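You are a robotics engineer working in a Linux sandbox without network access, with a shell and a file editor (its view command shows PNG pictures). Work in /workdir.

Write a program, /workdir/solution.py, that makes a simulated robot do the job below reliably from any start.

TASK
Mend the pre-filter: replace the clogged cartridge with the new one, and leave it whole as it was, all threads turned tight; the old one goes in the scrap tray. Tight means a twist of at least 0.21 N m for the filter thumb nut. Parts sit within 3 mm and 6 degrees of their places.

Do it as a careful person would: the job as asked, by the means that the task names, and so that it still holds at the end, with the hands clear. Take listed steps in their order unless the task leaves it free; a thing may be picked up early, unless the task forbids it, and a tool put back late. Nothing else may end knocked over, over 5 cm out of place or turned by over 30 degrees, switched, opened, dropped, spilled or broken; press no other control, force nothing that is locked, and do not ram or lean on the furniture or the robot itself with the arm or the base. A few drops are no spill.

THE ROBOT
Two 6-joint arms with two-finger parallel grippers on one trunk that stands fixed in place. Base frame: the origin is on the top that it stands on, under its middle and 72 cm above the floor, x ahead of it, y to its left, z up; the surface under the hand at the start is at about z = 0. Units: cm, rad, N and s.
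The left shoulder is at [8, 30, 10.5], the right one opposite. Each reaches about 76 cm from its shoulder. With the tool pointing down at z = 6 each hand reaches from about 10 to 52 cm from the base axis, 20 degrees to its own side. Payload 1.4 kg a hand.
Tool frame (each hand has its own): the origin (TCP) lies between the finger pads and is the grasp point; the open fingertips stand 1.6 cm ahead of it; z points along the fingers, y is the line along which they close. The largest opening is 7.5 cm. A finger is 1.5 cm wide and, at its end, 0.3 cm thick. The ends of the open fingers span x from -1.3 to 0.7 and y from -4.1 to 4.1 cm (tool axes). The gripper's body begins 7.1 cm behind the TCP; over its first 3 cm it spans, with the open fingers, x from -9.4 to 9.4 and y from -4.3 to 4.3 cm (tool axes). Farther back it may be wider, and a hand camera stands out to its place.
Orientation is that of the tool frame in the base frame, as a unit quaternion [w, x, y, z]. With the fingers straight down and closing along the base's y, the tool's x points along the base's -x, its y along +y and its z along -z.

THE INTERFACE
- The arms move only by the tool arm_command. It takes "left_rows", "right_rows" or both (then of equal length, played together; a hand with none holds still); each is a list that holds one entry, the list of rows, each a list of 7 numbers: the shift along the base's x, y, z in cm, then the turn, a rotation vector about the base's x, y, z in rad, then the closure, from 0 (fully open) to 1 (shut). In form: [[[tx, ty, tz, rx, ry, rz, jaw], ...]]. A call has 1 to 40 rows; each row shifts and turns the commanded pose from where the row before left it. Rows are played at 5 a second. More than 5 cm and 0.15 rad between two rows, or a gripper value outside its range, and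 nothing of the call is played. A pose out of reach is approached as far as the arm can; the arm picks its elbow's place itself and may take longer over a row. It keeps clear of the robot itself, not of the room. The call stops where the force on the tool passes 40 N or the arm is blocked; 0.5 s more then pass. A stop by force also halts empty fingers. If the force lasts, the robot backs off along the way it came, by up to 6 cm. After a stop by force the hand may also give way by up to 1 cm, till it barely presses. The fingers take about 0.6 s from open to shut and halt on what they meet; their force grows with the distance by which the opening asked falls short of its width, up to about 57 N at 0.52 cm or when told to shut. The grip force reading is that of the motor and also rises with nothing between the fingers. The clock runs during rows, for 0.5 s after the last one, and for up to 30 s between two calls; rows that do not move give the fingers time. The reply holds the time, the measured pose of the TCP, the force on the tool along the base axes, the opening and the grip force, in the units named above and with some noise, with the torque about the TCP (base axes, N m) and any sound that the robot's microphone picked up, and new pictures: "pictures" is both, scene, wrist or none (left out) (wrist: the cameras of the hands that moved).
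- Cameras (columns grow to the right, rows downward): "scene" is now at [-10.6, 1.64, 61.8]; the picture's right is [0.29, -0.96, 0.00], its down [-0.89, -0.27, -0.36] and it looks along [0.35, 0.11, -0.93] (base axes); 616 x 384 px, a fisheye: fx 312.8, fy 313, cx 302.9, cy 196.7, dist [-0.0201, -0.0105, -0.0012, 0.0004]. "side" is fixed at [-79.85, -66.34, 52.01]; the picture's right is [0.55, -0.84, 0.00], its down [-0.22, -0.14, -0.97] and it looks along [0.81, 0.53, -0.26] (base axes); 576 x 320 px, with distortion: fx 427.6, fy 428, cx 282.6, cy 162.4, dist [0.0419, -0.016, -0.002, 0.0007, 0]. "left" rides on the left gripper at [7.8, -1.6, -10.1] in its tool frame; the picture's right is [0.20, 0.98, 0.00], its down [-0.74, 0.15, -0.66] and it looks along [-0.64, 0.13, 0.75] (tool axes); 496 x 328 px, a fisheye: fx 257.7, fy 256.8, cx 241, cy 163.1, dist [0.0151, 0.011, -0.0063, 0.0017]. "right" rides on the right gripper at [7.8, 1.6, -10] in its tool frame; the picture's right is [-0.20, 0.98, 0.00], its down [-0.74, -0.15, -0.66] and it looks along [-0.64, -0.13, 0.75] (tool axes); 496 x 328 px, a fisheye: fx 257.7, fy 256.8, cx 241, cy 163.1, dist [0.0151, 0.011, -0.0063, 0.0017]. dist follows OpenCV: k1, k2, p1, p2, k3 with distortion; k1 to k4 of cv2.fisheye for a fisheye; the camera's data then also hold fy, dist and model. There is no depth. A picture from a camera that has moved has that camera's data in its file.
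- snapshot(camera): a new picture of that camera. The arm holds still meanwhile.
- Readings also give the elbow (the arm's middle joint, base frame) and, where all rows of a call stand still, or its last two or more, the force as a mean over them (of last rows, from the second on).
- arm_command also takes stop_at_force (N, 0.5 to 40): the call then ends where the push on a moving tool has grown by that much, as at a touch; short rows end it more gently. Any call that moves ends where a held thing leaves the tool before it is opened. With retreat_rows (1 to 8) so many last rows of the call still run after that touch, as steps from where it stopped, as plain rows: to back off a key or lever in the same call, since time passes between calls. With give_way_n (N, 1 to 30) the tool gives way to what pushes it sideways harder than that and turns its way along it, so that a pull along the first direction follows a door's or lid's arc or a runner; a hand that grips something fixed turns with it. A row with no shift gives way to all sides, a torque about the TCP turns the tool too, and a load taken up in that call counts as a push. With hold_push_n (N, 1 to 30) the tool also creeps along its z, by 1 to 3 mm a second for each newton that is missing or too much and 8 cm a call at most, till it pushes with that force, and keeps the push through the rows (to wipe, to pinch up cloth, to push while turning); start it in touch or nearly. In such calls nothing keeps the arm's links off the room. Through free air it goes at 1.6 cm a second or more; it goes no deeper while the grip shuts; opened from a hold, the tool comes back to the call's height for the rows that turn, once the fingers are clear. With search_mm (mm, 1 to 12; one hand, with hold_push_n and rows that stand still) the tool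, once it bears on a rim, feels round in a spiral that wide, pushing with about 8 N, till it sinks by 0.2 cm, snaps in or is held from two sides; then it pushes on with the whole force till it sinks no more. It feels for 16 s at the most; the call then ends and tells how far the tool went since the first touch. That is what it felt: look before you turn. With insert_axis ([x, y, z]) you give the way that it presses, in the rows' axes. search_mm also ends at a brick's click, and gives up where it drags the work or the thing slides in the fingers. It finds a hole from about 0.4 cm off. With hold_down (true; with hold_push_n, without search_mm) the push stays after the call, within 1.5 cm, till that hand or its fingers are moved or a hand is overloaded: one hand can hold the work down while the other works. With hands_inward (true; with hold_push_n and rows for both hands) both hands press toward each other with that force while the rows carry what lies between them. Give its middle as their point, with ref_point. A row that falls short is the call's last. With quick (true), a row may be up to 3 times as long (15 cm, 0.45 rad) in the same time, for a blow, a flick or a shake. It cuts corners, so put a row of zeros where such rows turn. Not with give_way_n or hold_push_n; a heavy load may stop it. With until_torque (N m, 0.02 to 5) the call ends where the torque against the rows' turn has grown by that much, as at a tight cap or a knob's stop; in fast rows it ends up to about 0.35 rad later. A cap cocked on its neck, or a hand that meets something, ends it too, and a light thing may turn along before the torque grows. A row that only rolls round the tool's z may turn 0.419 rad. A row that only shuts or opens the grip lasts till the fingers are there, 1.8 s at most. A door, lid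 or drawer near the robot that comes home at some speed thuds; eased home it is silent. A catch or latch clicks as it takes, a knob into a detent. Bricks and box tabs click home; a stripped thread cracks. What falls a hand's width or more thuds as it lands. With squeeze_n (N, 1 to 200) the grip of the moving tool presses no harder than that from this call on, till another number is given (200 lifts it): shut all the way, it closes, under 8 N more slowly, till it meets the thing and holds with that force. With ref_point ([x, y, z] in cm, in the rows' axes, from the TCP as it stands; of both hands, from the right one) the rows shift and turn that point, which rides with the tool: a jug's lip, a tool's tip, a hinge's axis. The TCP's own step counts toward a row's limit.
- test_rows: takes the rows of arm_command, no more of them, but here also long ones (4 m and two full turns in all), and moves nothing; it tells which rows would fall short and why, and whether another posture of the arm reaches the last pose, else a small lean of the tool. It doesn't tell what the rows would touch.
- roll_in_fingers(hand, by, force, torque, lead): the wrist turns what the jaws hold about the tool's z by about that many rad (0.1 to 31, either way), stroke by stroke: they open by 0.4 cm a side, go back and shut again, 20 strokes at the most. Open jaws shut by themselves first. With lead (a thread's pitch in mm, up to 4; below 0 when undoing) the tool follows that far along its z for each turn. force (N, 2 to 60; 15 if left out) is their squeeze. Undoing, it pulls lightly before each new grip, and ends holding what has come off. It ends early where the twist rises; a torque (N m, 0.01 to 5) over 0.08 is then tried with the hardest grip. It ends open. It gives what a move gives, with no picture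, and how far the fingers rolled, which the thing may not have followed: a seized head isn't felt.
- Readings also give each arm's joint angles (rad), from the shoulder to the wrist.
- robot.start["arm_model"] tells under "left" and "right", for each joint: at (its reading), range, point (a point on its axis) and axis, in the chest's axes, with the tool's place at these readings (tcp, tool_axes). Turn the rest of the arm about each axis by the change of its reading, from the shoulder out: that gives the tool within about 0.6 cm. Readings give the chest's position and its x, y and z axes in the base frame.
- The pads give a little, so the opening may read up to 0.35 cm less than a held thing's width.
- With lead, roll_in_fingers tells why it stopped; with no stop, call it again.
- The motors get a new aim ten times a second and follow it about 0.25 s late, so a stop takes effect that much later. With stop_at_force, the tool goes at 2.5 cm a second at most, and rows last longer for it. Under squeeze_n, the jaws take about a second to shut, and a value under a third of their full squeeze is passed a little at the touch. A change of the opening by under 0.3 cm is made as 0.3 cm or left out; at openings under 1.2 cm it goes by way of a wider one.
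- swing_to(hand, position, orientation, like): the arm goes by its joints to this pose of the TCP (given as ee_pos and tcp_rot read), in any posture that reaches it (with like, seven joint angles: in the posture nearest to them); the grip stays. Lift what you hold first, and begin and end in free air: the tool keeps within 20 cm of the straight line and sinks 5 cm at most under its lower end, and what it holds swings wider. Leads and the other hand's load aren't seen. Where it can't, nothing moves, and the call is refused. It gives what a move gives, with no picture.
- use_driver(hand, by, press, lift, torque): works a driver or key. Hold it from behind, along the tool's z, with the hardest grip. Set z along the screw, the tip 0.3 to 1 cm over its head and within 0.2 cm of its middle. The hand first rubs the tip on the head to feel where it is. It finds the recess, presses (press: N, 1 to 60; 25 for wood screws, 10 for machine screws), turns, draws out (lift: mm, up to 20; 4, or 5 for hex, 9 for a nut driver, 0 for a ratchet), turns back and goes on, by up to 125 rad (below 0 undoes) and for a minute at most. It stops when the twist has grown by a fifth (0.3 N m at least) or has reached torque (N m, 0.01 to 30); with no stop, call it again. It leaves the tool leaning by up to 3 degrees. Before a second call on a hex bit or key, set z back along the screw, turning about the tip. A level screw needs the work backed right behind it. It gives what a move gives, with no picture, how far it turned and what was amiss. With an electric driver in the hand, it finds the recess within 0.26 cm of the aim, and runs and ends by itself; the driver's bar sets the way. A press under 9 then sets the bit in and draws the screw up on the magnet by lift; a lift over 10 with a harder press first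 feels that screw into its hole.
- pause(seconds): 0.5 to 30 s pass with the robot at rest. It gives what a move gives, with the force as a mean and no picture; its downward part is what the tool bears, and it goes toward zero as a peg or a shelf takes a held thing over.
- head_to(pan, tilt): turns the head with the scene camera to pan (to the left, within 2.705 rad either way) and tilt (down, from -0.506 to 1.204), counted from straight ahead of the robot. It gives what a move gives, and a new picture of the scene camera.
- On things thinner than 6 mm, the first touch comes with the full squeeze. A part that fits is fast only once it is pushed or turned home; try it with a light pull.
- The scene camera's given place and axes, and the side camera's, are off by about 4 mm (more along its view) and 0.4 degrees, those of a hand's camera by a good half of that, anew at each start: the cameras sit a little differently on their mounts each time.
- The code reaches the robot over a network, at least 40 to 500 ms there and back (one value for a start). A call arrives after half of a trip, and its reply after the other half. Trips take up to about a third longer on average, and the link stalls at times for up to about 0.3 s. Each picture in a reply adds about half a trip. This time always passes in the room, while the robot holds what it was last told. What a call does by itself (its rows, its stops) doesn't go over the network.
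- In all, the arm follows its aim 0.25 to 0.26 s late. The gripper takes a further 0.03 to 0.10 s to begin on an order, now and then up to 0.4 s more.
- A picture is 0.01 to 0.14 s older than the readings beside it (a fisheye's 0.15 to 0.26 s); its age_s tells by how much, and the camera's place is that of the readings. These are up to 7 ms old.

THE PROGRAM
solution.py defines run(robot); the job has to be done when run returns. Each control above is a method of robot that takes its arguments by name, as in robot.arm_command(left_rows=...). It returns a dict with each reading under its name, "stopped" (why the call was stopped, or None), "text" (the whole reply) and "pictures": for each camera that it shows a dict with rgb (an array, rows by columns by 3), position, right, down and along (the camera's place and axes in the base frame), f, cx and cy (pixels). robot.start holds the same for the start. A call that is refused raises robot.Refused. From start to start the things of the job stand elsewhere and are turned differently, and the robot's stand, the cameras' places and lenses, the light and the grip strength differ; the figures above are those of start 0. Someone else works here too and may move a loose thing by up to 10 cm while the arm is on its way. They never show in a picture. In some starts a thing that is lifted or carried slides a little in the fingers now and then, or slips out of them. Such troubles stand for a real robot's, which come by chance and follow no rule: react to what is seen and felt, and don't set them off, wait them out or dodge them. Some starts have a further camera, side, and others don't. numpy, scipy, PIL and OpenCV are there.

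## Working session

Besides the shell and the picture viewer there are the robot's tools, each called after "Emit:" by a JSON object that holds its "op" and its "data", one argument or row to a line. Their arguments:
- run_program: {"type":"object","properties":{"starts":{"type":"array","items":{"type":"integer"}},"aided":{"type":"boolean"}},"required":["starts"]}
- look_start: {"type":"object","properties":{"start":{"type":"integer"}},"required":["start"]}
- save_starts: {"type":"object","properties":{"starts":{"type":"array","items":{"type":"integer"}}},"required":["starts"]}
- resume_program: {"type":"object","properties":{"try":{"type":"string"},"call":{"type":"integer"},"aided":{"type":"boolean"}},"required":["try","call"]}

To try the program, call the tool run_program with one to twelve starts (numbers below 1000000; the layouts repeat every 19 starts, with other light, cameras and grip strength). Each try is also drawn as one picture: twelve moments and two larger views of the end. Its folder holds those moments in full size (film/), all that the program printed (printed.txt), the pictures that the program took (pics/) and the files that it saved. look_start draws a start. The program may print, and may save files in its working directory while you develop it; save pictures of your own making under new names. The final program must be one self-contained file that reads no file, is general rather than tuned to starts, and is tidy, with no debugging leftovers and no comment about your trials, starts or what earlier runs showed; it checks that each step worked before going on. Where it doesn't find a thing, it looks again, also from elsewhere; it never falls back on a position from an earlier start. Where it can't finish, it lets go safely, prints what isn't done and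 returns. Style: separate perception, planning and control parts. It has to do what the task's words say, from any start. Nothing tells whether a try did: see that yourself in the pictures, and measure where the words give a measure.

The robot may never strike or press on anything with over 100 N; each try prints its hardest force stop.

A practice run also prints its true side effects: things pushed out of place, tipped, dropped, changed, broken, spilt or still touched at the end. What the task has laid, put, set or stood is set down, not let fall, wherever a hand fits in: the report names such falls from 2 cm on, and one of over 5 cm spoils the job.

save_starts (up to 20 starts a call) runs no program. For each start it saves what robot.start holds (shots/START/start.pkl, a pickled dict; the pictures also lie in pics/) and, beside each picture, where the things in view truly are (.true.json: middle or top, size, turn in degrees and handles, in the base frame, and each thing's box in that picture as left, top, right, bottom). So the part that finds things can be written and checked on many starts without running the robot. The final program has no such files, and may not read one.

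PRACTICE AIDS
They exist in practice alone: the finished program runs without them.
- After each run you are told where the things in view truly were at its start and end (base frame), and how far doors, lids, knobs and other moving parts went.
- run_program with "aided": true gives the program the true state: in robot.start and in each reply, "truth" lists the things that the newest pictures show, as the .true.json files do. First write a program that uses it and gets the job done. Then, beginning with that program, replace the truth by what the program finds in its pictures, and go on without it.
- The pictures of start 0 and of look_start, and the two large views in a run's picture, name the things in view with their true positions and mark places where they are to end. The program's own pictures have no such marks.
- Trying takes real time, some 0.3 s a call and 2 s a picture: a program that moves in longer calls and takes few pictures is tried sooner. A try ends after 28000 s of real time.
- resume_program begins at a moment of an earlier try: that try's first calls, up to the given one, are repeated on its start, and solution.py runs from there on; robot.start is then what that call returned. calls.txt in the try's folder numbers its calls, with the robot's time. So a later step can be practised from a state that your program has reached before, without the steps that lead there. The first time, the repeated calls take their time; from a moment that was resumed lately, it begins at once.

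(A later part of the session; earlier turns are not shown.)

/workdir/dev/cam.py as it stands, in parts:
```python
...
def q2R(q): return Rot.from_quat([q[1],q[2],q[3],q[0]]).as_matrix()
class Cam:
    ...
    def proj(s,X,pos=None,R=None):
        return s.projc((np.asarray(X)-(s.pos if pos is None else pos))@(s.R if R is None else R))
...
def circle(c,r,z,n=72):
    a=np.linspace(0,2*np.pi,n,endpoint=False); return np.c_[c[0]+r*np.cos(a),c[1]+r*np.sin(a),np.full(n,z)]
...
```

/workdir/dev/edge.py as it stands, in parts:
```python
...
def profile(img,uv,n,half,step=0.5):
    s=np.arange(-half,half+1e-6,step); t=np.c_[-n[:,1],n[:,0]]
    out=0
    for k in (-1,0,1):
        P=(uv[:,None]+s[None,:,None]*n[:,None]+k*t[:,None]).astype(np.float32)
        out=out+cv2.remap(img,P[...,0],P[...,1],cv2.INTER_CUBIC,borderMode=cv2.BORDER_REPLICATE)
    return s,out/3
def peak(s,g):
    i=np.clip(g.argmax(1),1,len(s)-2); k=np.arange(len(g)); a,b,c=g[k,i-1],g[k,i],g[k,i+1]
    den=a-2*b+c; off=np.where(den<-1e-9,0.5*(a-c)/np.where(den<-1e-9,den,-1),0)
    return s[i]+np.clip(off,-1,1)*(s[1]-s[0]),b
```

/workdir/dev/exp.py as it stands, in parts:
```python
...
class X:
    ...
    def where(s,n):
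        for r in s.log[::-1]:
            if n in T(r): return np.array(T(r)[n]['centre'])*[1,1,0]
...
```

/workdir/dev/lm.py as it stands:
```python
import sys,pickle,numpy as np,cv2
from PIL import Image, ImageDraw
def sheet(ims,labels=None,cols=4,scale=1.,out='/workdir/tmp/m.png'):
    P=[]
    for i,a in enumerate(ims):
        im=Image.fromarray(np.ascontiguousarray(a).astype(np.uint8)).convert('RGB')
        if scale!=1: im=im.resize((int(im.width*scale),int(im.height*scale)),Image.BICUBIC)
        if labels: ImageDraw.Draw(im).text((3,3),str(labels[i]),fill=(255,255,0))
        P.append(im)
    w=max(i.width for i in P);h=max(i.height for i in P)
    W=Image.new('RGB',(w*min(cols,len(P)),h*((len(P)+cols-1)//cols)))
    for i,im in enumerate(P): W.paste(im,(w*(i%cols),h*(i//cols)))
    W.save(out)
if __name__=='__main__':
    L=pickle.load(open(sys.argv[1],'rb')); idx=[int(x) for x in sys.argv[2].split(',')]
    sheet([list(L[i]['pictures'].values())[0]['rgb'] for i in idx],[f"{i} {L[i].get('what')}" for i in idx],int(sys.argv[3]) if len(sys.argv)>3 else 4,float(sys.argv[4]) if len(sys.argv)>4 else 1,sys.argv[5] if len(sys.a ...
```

View /workdir/tmp/m.png

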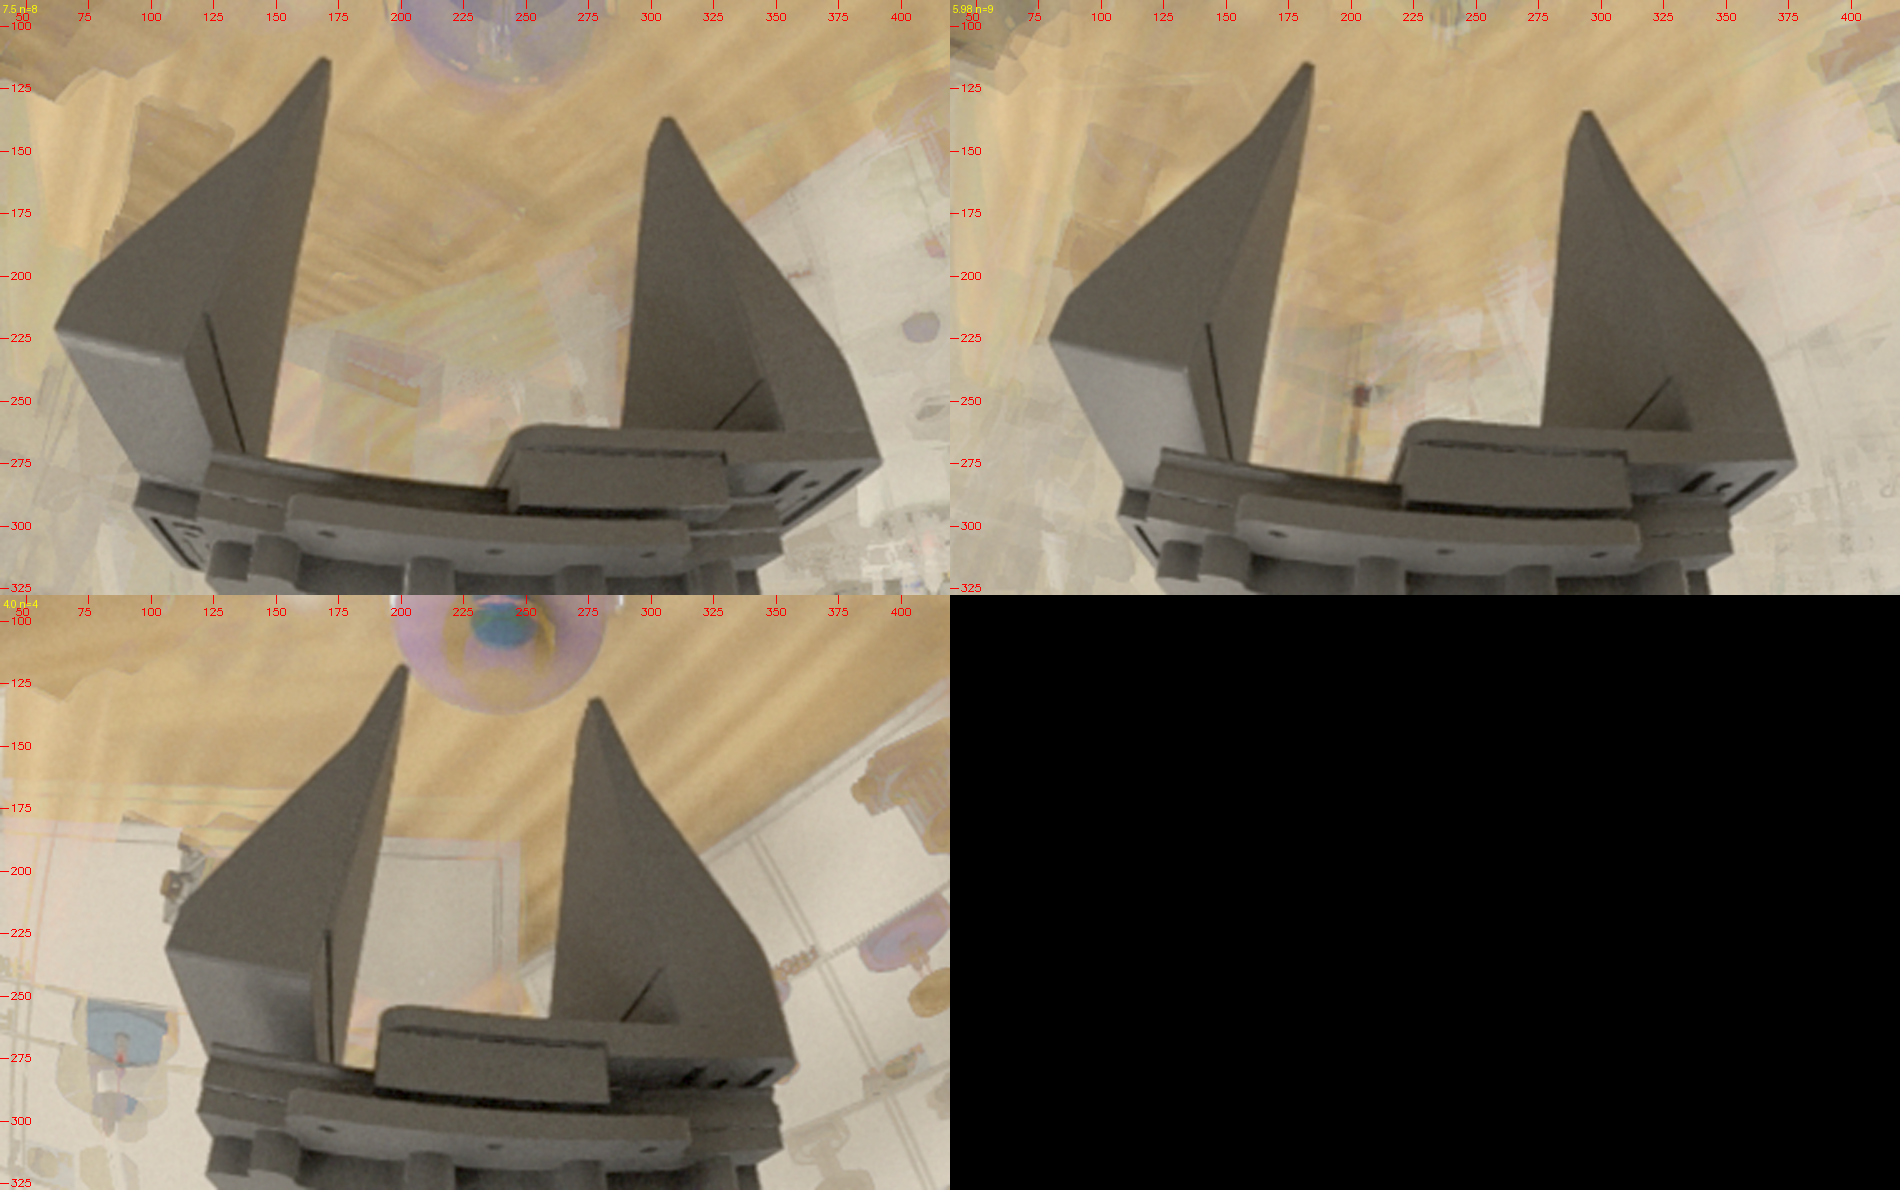

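```bash
cd /workdir; cat dev/gauge.py | head -70; cat > dev/f3.py <<'E'
import sys,pickle,json,numpy as np,cv2
sys.path.insert(0,'dev')
from cam import *
from scipy.optimize import least_squares
np.set_printoptions(linewidth=200,suppress=True,precision=2)
s=pickle.load(open('shots/0/start.pkl','rb')); c=Cam(s['pictures']['left'])
x=np.load('dev/cal_start0.npy')
Rm=Rot.from_rotvec([-0.5985,-0.4883,1.3033]).as_matrix(); pm=np.array([7.82,-1.65,-10.04])+x[11:14]
Z=lambda u,v,ox=0,oy=0:np.array([40+(u-ox)/2.5-.5,90+(v-oy)/2.5-.5])
obs={'A1':[(7.5,-1,Z(320,59)),(7.5,1,Z(674,118)),(5.98,-1,Z(1304,63,950)),(5.98,1,Z(1593,112,950))],
'B1':[(7.5,-1,Z(331,60)),(7.5,1,Z(663,118)),(5.98,-1,Z(1315,64,950)),(5.98,1,Z(1582,112,950))],
'B2':[(7.5,-1,Z(331,90)),(7.5,1,Z(648,152)),(5.98,1,Z(1568,146,950))],
'A2':[(7.5,-1,Z(265,127)),(7.5,1,Z(720,200)),(5.98,-1,Z(1252,133,950)),(5.98,1,Z(1639,193,950))],
'A3':[(7.5,-1,Z(76,286)),(7.5,1,Z(833,338)),(5.98,-1,Z(1070,296,950)),(4,-1,Z(181,910,0,595))],
'A4':[(7.5,-1,Z(55,328)),(7.5,1,Z(852,375)),(5.98,-1,Z(1049,339,950)),(4,-1,Z(165,948,0,595))],
'B3':[(7.5,-1,Z(266,457)),(5.98,-1,Z(1231,461,950)),(4,-1,Z(343,1065,0,595))],
'C':[(7.5,1,Z(882,461)),(5.98,1,Z(1797,464,950)),(4,1,Z(796,1059,0,595))]}
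for k,o in obs.items():
    f=lambda v:np.concatenate([c.proj(np.array([v[0],sg*(w/2+v[1]),v[2]]),pm,Rm)-uv for w,sg,uv in o])
    r=least_squares(f,[0,1,-2.]); print(k,r.x,r.fun)
E
python dev/f3.py
```

```text
from edge import *
import pickle,sys
from PIL import Image
np.set_printoptions(linewidth=200,suppress=True,precision=3)
run=sys.argv[1]
V,X,obs,mask=pickle.load(open(f'../tmp/sfm_{run}.pkl','rb')); P,R,X=pickle.load(open(f'../tmp/ba_{run}.pkl','rb'))
C=[Cam(r['pictures']['left']) for r in V]
log=pickle.load(open(f'../runs/{run}/log.pkl','rb')); T={x['name']:x for x in log[0]['truth'] if 'centre' in x}
o=np.array(T['filter cover']['centre'][:2]); yaw=np.radians(T['filter cover']['yaw']); nc=np.array(T['new cartridge']['centre'][:2])
def ring(c,r,z,flat=None,n=60):
    a=np.linspace(0,2*np.pi,n,endpoint=False); p=np.c_[r*np.cos(a),r*np.sin(a)]
    if flat: p[:,1]=np.clip(p[:,1],-flat,flat)
    return np.c_[p@Rz(yaw)[:2,:2].T+c,np.full(n,z)]
# dims
D0=dict(cr=2.9,cf=3.5,c0=10.2,c1=11.1,kr=0.9,k1=13.7,kt=0.5,k2=14.1,nr=1.8,nx=nc[0],ny=nc[1])
names=list(D0)
def shapes(d):
    return [np.vstack([ring(o,d['cr'],d['c0'],d['cf']),ring(o,d['cr'],d['c1'],d['cf'])]),
            np.vstack([ring(o,d['kr'],12.4),ring(o,d['kr'],d['k1']),ring(o,d['kt'],d['k2'])]),
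            ring(np.array([d['nx'],d['ny']]),d['nr'],6.5)]
def pose(x,i):
    Rg=Rot.from_rotvec(x[3:6]).as_matrix(); return Rg@((P[i]-P.mean(0))*(1+x[6]))+P.mean(0)+x[:3],Rg@R[i]
def pts(x):
    Rg=Rot.from_rotvec(x[3:6]).as_matrix(); return ((X-P.mean(0))*(1+x[6]))@Rg.T+P.mean(0)+x[:3]
def hull(uv):
    h=cv2.convexHull(uv.astype(np.float32),returnPoints=False).ravel(); out=[]
    for a,b in zip(h,np.roll(h,-1)):
        L=np.linalg.norm(uv[a]-uv[b]); t=(uv[b]-uv[a])/L
        for s in (np.arange(int(L/3)+1)+0.5)/(int(L/3)+1): out.append((a,b,s,t[1],-t[0]))
    return np.array(out)
x=np.r_[np.zeros(6),0.015,[D0[k] for k in names]]
cnt=np.bincount(obs[:,1].astype(int))
F=[c.rgb.astype(np.float32) for c in C]
for it,half in enumerate([25,20,15,10,6,4,3,3,3,3,3,3]):
    d=dict(zip(names,x[7:])); S=shapes(d); M=[]
    for i,c in enumerate(C):
        p,Rr=pose(x,i); U=[c.proj(s,p,Rr) for s in S]
        for k in range(3):
            h=hull(U[k]); a=h[:,0].astype(int); b=h[:,1].astype(int); s=h[:,2:3]; n=h[:,3:]; uv=U[k][a]*(1-s)+U[k][b]*s
            ok=(uv[:,0]>3)&(uv[:,1]>3)&(uv[:,0]<492)&(uv[:,1]<324)
            ok&=mask[np.clip(uv[:,1].astype(int),0,327),np.clip(uv[:,0].astype(int),0,495)]>0
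            if k<2:
                oh=cv2.convexHull(U[1-k].astype(np.float32)); ok&=np.array([cv2.pointPolygonTest(oh,tuple(map(float,u)),True)<-2 for u in uv])
            if k==2 and it<4: continue
            if k==2: half=[15,10,6,4,3,3,3,3][it-4]
            ss,pr=profile(F[i],uv,n,half); g=gaussian_filter1d(pr,1.5,axis=1,order=1)
            g=g[...,0]-g[...,2] if k<2 else -g.sum(-1)
            off,st=peak(ss,g); ok&=st>2
            if ok.sum(): M.append((i,k,a[ok],b[ok],s[ok],n[ok],(uv+n*off[:,None])[ok]))
    Xw=pts(x); tab=(np.abs(Xw[:,2])<max(0.5,half/8))&(cnt>=6)&(np.linalg.norm(Xw[:,:2]-o,axis=1)<35)
    def res(x):
        S=shapes(dict(zip(names,x[7:]))); out=[]
        for i,k,a,b,s,n,t in M:
            p,Rr=pose(x,i); out.append(((C[i].proj(S[k][a]*(1-s)+S[k][b]*s,p,Rr)-t)*n).sum(1))
        w=np.array([1,1,1,1000,1,1,1,1,1,1000,1000.])*(3 if it>4 else 300)
        return np.r_[np.concatenate(out),pts(x)[tab,2]*3,(x[7:]-[D0[k] for k in names])*w,x[6]*(3000 if it<4 else 0),x[3:6]*(300 if it<4 else 10)]
    def res2(y):
        z=x.copy(); z[free]=y; return res(z)
    free=np.arange(3) if it<2 else np.arange(5) if it<4 else np.arange(7) if it<8 else np.arange(len(x))
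    f=least_squares(res2,x[free],loss='cauchy',f_scale=max(0.5,half/8),max_nfev=15); x[free]=f.x
    print(it,x[:3],np.degrees(x[3:6]),x[6],x[7:],np.median(np.abs(f.fun)),tab.sum(),np.median(np.abs(pts(x)[tab,2])))
PR=[pose(x,i) for i in range(len(C))]
pickle.dump((np.array([a for a,b in PR]),np.array([b for a,b in PR]),pts(x)),open(f'../tmp/true_{run}.pkl','wb'))
out=[]
for i in [1,3,5,8,15,25,26,30]:
    im=cv2.resize(C[i].rgb,None,fx=2,fy=2,interpolation=cv2.INTER_CUBIC)
    for s in shapes(dict(zip(names,x[7:]))):
        u=C[i].proj(s,*PR[i]); draw(im,u[cv2.convexHull(u.astype(np.float32),returnPoints=False).ravel()],2)
    out.append(im[:600,250:750])
Image.fromarray(np.vstack([np.hstack(out[:4]),np.hstack(out[4:])])).save('../tmp/a.png')
A1 [0.71 0.21 1.22] [-0.11 -0.59 -0.1   0.39  0.16 -0.12 -0.09  0.33]
B1 [ 0.65 -0.02  1.29] [-0.17 -0.05  0.04 -0.19  0.06  0.43 -0.01 -0.23]
B2 [-0.24 -0.06  1.24] [-0.36  2.24  0.29 -1.27  0.12 -1.07]
A2 [ 0.75  0.65 -1.44] [-0.75 -0.25  0.46 -0.08  0.5  -0.18 -0.84  0.43]
A3 [-0.49  3.04 -4.62] [ 3.63 -2.58  1.27 14.88  1.65 -3.12 -1.16 -6.22]
A4 [-0.16  2.88 -5.66] [ 2.9  -3.69  1.45 15.08  2.06 -3.99 -0.97 -4.3 ]
B3 [-5.5   0.33 -4.93] [-2.75 -0.31  4.8   0.51 -2.06 -0.21]
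C [ 0.5   2.45 -6.97] [ 0.02 -0.09 -0.07 -0.41  0.04  0.48]
```

```bash
cd /workdir; cat > dev/f4.py <<'E'
import sys,pickle,json,numpy as np,cv2
sys.path.insert(0,'dev')
from edge import *; from lm import sheet
np.set_printoptions(linewidth=200,suppress=True,precision=3)
# vertices (x, outward, z): far inner base, far inner tip, near inner tip, near outer tip, knee, outer
V0=np.array([[-3,0,-3.],[-.45,0,1.5],[.65,0,1.6],[.7,.22,1.6],[.75,.65,-1.1],[1.5,2.2,-3.7]])
def pts(V,w,n=(14,4,2,10,12)):
    P=[];T=[];S=[];K=[]
    for sg in(-1,1):
        W=np.c_[V[:,0],sg*(w/2+V[:,1]),V[:,2]]
        for i in range(len(V)-1):
            s=(np.arange(n[i])+.5)/n[i]; s=.08+.84*s
            P.append(W[i]+s[:,None]*(W[i+1]-W[i])); T.append(np.tile(W[i+1]-W[i],(n[i],1))); S+=[sg]*n[i]; K+=[i]*n[i]
    return np.vstack(P),np.vstack(T),np.array(S),np.array(K)
D=[]
for i in range(19):
    s=pickle.load(open(f'shots/{i}/start.pkl','rb'))
    for side in('left','right'):
        c=Cam(s['pictures'][side]); R=q2R(s[side+'_tcp_rot']); p=np.array(s[side+'_ee_pos'])
        D.append(dict(c=c,p=(c.pos-p)@R,R=R.T@c.R,x=np.zeros(6),name=f'{i}{side[0]}',img=c.rgb.astype(np.float32).mean(2)))
def pr(d,x,P): return d['c'].proj(P,d['p']+x[:3],Rot.from_rotvec(x[3:]).as_matrix()@d['R'])
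V=V0.copy(); sig=np.array([.25]*3+[.004]*3)
for it,half in enumerate([14,10,7,5,4,3,3,3,3]):
    P,T,S,K=pts(V,7.5)
    for d in D:
        uv=pr(d,d['x'],P); t=pr(d,d['x'],P+.01*T)-uv; t/=np.linalg.norm(t,axis=1)[:,None]; n=np.c_[t[:,1],-t[:,0]]*S[:,None]
        ss,p=profile(d['img'],uv,n,half); g=gaussian_filter1d(p,1.5,axis=1,order=1)
        if it==0 and d is D[0]: print(np.sign(g.sum(1)))
        off,st=peak(ss,g/(gaussian_filter1d(p,3,axis=1)+20)**(1 if it<5 else 0)); d['t']=uv+n*off[:,None]; d['n']=n; d['ok']=(st>(.02 if it<5 else 2))*1.
    def res1(d,x,P): return np.r_[((pr(d,x,P)-d['t'])*d['n']).sum(1)*d['ok']/1.5,x/sig]
    free=np.array([[1,0,0],[1,0,0],[1,0,1],[1,1,1],[0,1,1],[0,1,1]],bool)
    def res(y):
        W=V.copy(); W[free]=y[:free.sum()]; P=pts(W,7.5)[0]; X=y[free.sum():].reshape(-1,6)
        return np.r_[np.concatenate([res1(d,x,P) for d,x in zip(D,X)]),(W-V0)[free]*1.]
    m=len(P)+6; A=np.zeros((m*len(D)+free.sum(),free.sum()+6*len(D)),bool); A[:,:free.sum()]=1
    for i in range(len(D)): A[m*i:m*i+m,free.sum()+6*i:free.sum()+6*i+6]=1
    isp=np.zeros(len(A),bool); 
    for i in range(len(D)): isp[m*i+m-6:m*i+m]=1
    y=np.r_[V[free],np.concatenate([d['x'] for d in D])]; w=np.ones(len(A))
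    for k in range(3):
        e=res(y); w=np.where(isp,1,1/np.sqrt(1+(e/max(.3,half/6))**2))
        y=least_squares(lambda y:res(y)*w,y,jac_sparsity=A,max_nfev=6,x_scale='jac').x
    V[free]=y[:free.sum()]
    for d,x in zip(D,y[free.sum():].reshape(-1,6)): d['x']=x
    print(it,np.median(np.abs(res(y)[~isp]))*1.5)
print(V); X=np.array([d['x'] for d in D]); print('L',X[::2].mean(0),X[::2].std(0)); print('R',X[1::2].mean(0),X[1::2].std(0))
for d in D[:8]: print(d['name'],d['p']+d['x'][:3],d['x'])
ims=[]
for d in D[:24]:
    im=cv2.resize(d['c'].rgb,None,fx=2,fy=2,interpolation=cv2.INTER_CUBIC)
    for u in pr(d,d['x'],pts(V,7.5)[0]): cv2.circle(im,tuple(np.round((u+.5)*2-.5).astype(int)),1,(255,0,0),-1)
    ims.append(im[170:470,220:720])
sheet(ims,[d['name'] for d in D],4)
E
python dev/f4.py
```

```text
[ 1.  1.  1.  1.  1.  1.  1.  1.  1.  1.  1.  1.  1.  1.  1.  1.  1.  1.  1.  1.  1.  1. -1. -1. -1.  1.  1.  1.  1.  1.  1.  1.  1.  1.  1.  1.  1.  1.  1.  1. -1.  1.  1.  1.  1.  1.  1.  1.  1.
  1.  1.  1.  1.  1.  1.  1.  1.  1. -1. -1.  1.  1.  1.  1.  1.  1.  1.  1.  1.  1.  1.  1.  1.  1.  1.  1.  1.  1.  1.  1.  1.  1.  1. -1.]
0 0.36795104734266804
1 0.1776373365530639
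2 0.1855911474675452
3 0.16361580176302037
4 0.15159543410127754
5 0.1424520642695046
6 0.14440220709760457
7 0.15488597957022165
8 0.15794240176510835
[[-3.883  0.    -3.   ]
 [-0.664  0.     1.5  ]
 [ 0.567  0.     1.509]
 [ 0.698  0.197  1.431]
 [ 0.75   0.873 -2.249]
 [ 1.5    1.021 -2.643]]
L [-0.001  0.057 -0.007  0.001  0.    -0.001] [0.209 0.097 0.145 0.001 0.001 0.001]
R [-0.006  0.045  0.028 -0.001  0.     0.001] [0.17  0.137 0.22  0.001 0.001 0.001]
0l [  7.936  -1.46  -10.308] [ 0.053  0.155 -0.262 -0.001 -0.001 -0.001]
0r [ 7.62   1.848 -9.991] [-0.111  0.183  0.111 -0.002  0.    -0.   ]
1l [  7.757  -1.638 -10.204] [-0.009 -0.068 -0.163  0.    -0.     0.   ]
1r [  7.598   1.611 -10.195] [-0.306  0.125 -0.083 -0.002 -0.001  0.001]
2l [  8.175  -1.536 -10.227] [ 0.395  0.099 -0.184  0.     0.001 -0.001]
2r [  7.952   1.417 -10.093] [-0.009 -0.238 -0.01  -0.001 -0.     0.002]
3l [ 7.696 -1.645 -9.965] [-0.098 -0.07   0.098  0.002  0.001 -0.002]
3r [ 7.757  1.584 -9.959] [-0.107  0.049  0.144 -0.001  0.001 -0.   ]
```

View /workdir/tmp/m.png

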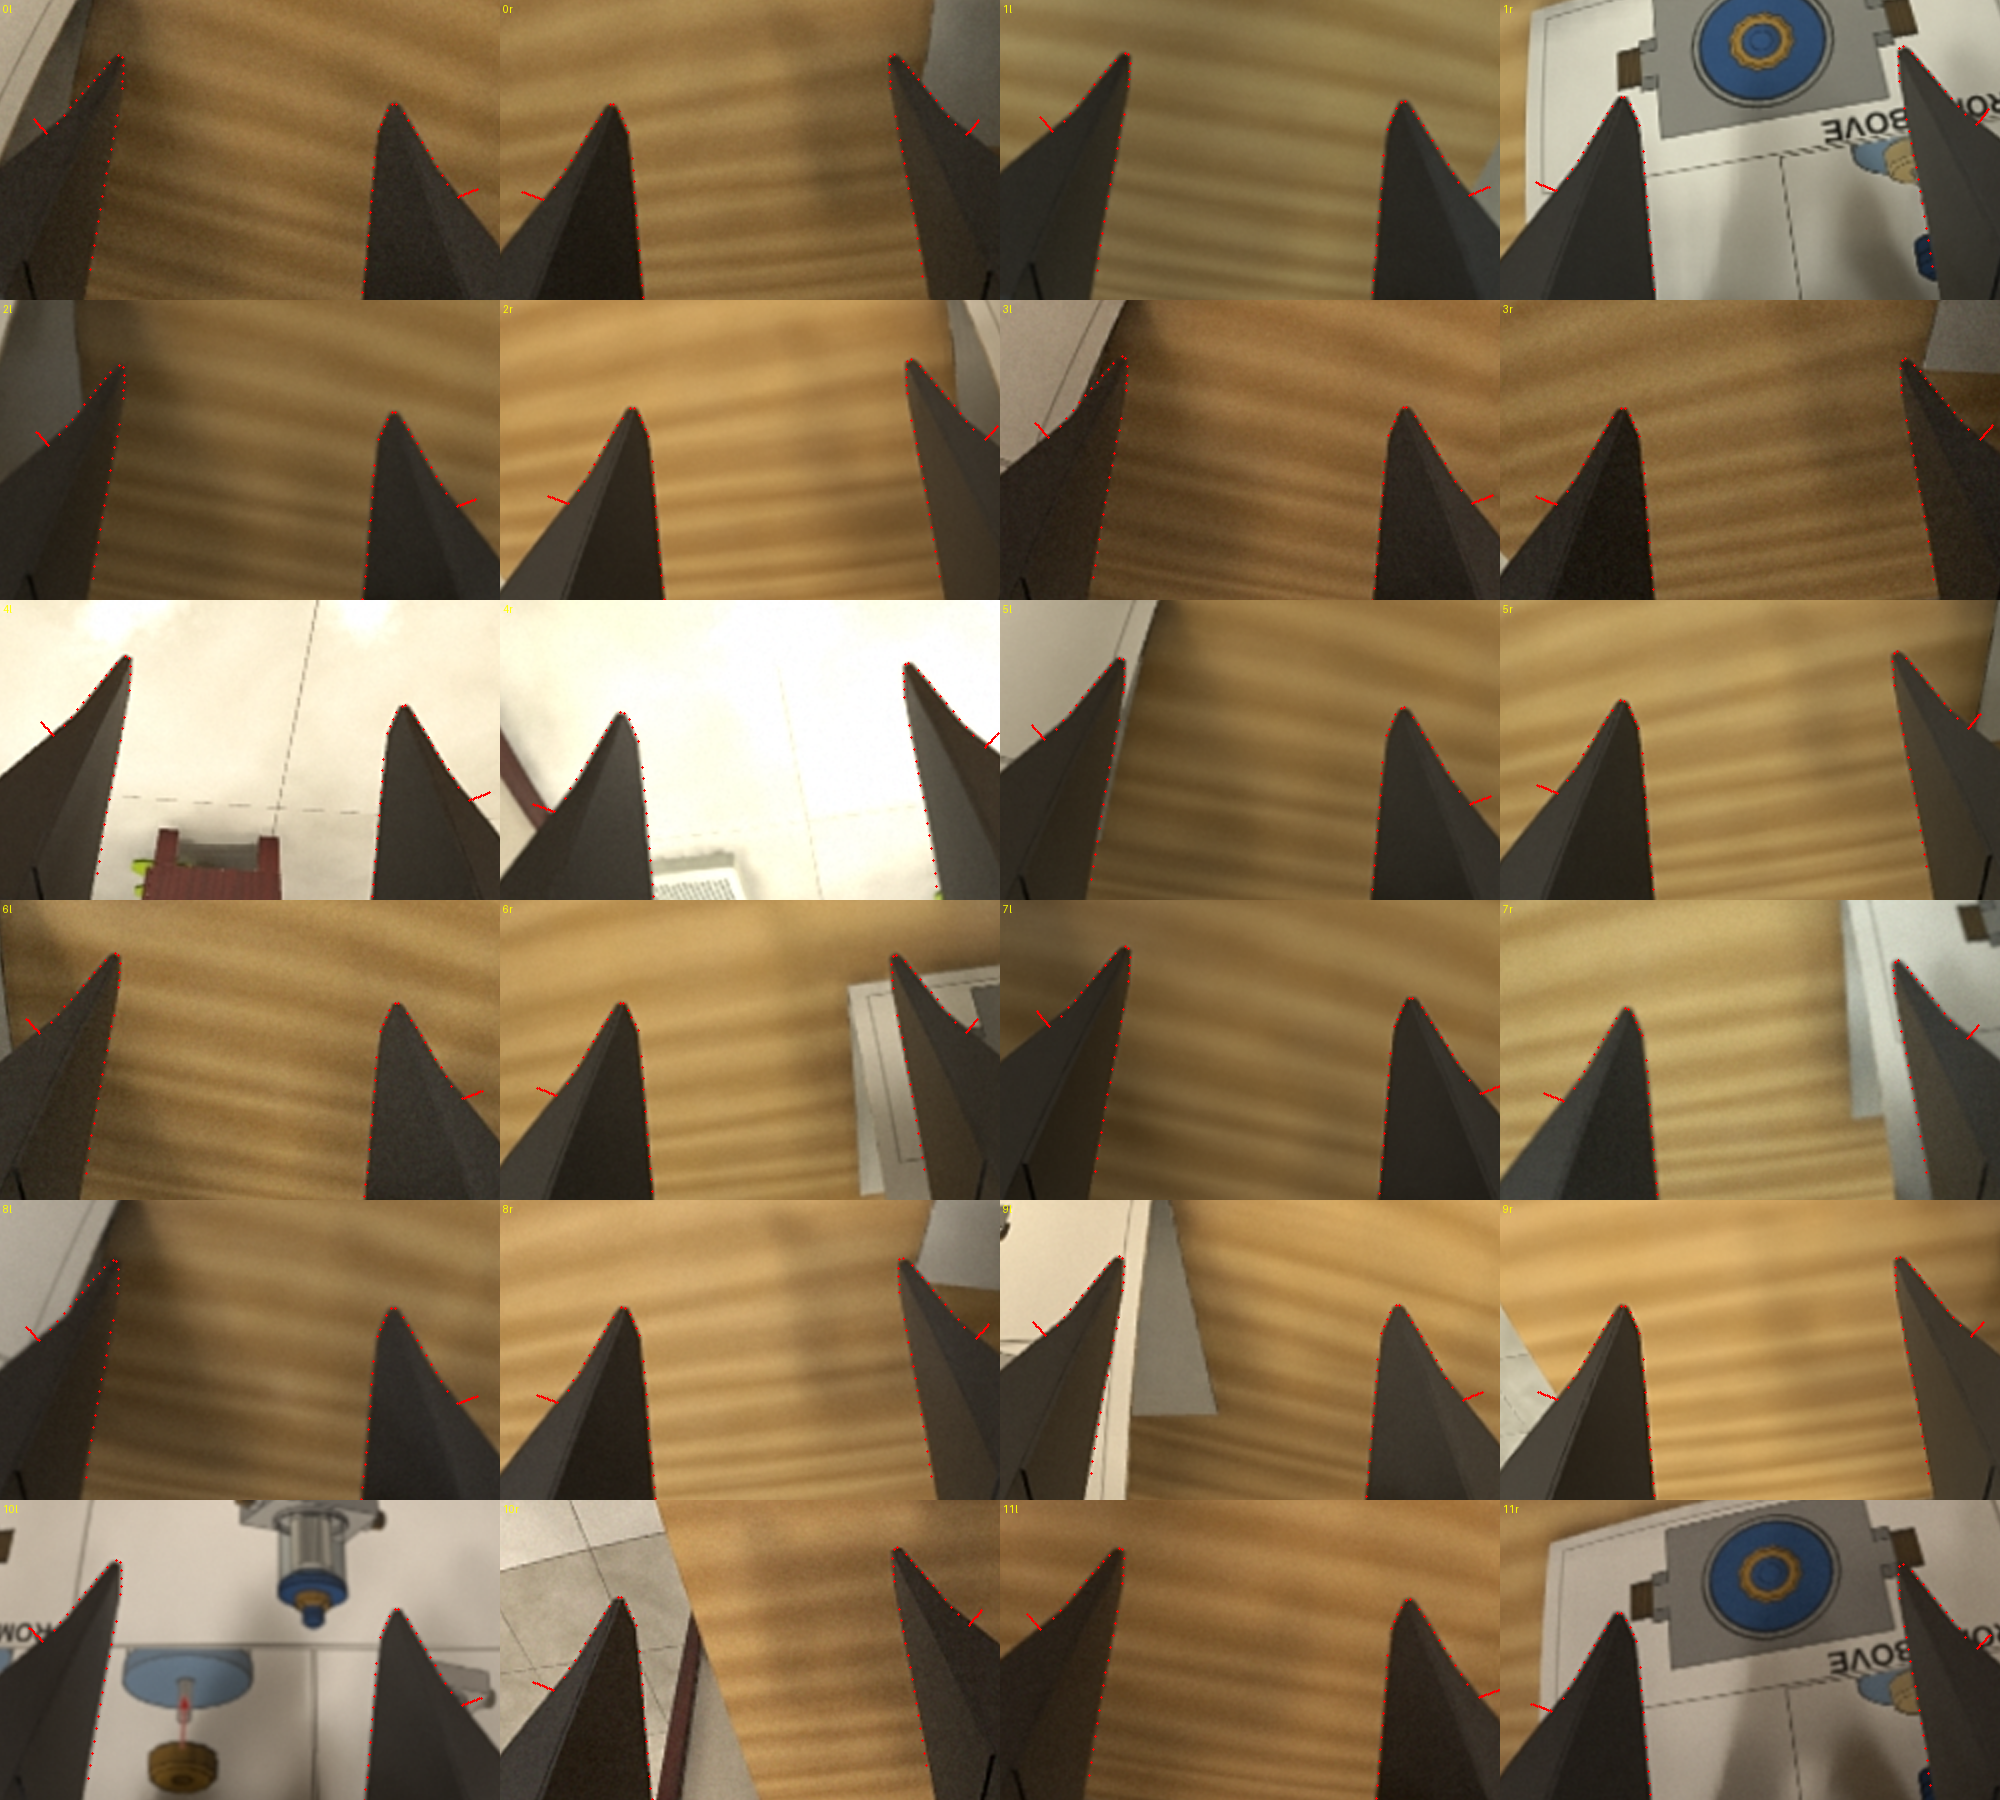

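```bash
cd /workdir; sed -i 's/free=np.array(\[\[1,0,0\],\[1,0,0\],\[1,0,1\],\[1,1,1\],\[0,1,1\],\[0,1,1\]\],bool)/free=np.array([[1,0,0],[1,0,0],[1,0,1],[1,1,1],[1,1,0],[1,1,0]],bool)/; s/\[.75,.65,-1.1\],\[1.5,2.2,-3.7\]/[.75,.65,-1.2],[1.8,1.8,-3.]/' dev/f4.py
cat >> dev/f4.py <<'E'
P,T,S,K=pts(V,7.5)
E=np.array([((pr(d,d['x'],P)-d['t'])*d['n']).sum(1) for d in D]); print(np.median(E[::2],0).round(1)); print(np.median(E[1::2],0).round(1))
E
python dev/f4.py | tail -26
```

```text
5 0.09482906725216672
6 0.09353724041135215
7 0.09238250282022512
8 0.09245379576335122
[[-3.893  0.    -3.   ]
 [-0.675  0.     1.5  ]
 [ 0.568  0.     1.537]
 [ 0.737  0.201  1.391]
 [ 0.681  0.706 -1.2  ]
 [ 0.667  6.361 -3.   ]]
L [ 0.004  0.057  0.011  0.     0.    -0.001] [0.21  0.096 0.153 0.001 0.    0.001]
R [-0.002  0.047  0.044 -0.001  0.     0.001] [0.171 0.137 0.22  0.001 0.    0.001]
0l [  7.951  -1.466 -10.305] [ 0.067  0.149 -0.259 -0.001 -0.001 -0.   ]
0r [ 7.621  1.851 -9.955] [-0.11   0.186  0.147 -0.002  0.    -0.   ]
1l [  7.76   -1.64  -10.179] [-0.006 -0.07  -0.138  0.    -0.     0.   ]
1r [  7.607   1.597 -10.171] [-0.296  0.111 -0.059 -0.001 -0.001 -0.   ]
2l [  8.186  -1.538 -10.203] [ 0.406  0.097 -0.16   0.     0.001 -0.001]
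2r [  7.954   1.415 -10.105] [-0.007 -0.239 -0.023 -0.    -0.     0.001]
3l [ 7.715 -1.634 -9.889] [-0.079 -0.058  0.175  0.001 -0.    -0.   ]
3r [ 7.757  1.588 -9.902] [-0.108  0.052  0.201 -0.001  0.     0.001]
[ 1.   0.9  0.7  0.6  0.4  0.3  0.1 -0.1 -0.2 -0.3 -0.3 -0.2 -0.1 -0.  -0.2 -0.3 -0.2 -0.   0.1  0.1 -0.  -0.   0.1  0.1  0.1  0.1  0.2  0.1  0.1  0.2  0.5 -0.   0.2 -0.4  0.7 -0.2 -1.2 -0.1  0.1
 -0.6 -1.2  0.8 -0.1 -0.  -0.1 -0.2 -0.1 -0.2 -0.1 -0.2 -0.2 -0.2 -0.2  0.1  0.3  0.6  0.2 -0.1  0.   0.1 -0.  -0.1  0.  -0.  -0.1 -0.1 -0.1 -0.1 -0.1 -0.1 -0.1 -0.2 -0.1  0.4  0.4 -0.6 -1.3 -0.7
  1.6  2.1  1.4  0.2 -0.1 -0.5]
[-0.  -0.1 -0.  -0.1 -0.1 -0.1 -0.1 -0.  -0.1 -0.1 -0.   0.2  0.5  0.6  0.2  0.   0.   0.2  0.  -0.1  0.1  0.1  0.1  0.   0.   0.   0.   0.  -0.  -0.   1.8 -0.9  0.3 -1.2  0.4  0.4  0.4 -0.2  1.
  0.4  0.4 -0.5  1.   0.8  0.8  0.5  0.4  0.2  0.  -0.1 -0.3 -0.4 -0.5 -0.3 -0.2 -0.1 -0.3 -0.3 -0.4 -0.2 -0.1  0.  -0.  -0.1 -0.1 -0.  -0.1 -0.1 -0.  -0.  -0.  -0.   0.2  0.5  0.6 -0.4  1.1  0.2
  0.3  0.1 -0.  -1.2 -0.4  0.8]
```

```bash
cd /workdir; python - <<'E'
import pickle,numpy as np,sys
sys.path.insert(0,'dev')
from lm import sheet
import cv2
L=pickle.load(open('runs/012_start0/log.pkl','rb'))
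ims=[];lab=[]
for i in (4,68,103,126,149,176,161,169,58,115,227,366,267,179,85,237):
    a=L[i]['pictures']['left']['rgb']; ims.append(cv2.resize(a[:200,140:340],None,fx=2.4,fy=2.4,interpolation=cv2.INTER_CUBIC)); lab.append(f"{i} {L[i]['what']}")
sheet(ims,lab,4)
for i,r in enumerate(L):
    if r.get('pictures') and 'left' in r['pictures'] and i%3==0: a=r['pictures']['left']['rgb']; print(i,np.median(a[:150].reshape(-1,3),0),a.mean(),a[230:250,95:105].mean())
E
```

```text
0 [152. 117.  68.] 99.08955382900604 64.96
9 [132. 104.  71.] 102.0174751671912 37.001666666666665
12 [131. 104.  70.] 100.57967602609494 36.42
15 [147. 112.  67.] 95.90588734264358 82.14833333333333
72 [122.  96.  67.] 93.8015833988985 77.87
75 [125.  98.  68.] 94.86218200891686 75.96166666666667
78 [147. 112.  67.] 88.0223310877262 62.45666666666666
90 [121. 100.  69.] 97.44563008130082 97.82833333333333
93 [147. 118.  76.] 102.17103084841332 99.0
96 [153. 117.  69.] 100.51171977445581 60.53
126 [147. 115.  72.] 100.03760982166273 107.88333333333334
186 [148. 114.  69.] 94.49329596118542 101.98166666666667
189 [166. 129.  78.] 110.23029151914503 119.455
198 [132. 104.  68.] 98.4255323072384 37.1
234 [112.  94.  64.] 89.7617074809861 90.11333333333333
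237 [157. 124.  78.] 108.53194253212693 105.88666666666667
240 [145. 110.  65.] 86.44670780881196 58.335
261 [115.  91.  63.] 88.19735116706006 72.71333333333334
264 [124.  97.  66.] 92.79709628245476 74.86166666666666
267 [144. 110.  64.] 92.40221569302386 77.34
273 [143. 109.  64.] 90.90471126737476 131.50833333333333
276 [148. 114.  66.] 97.35532839955415 138.95
285 [127. 100.  67.] 96.3769300747443 31.798333333333332
288 [137. 108.  73.] 104.94103437254131 37.67
363 [130. 103.  69.] 98.84006810582218 44.52333333333333
366 [152. 117.  69.] 100.03540109493836 175.07166666666666
```

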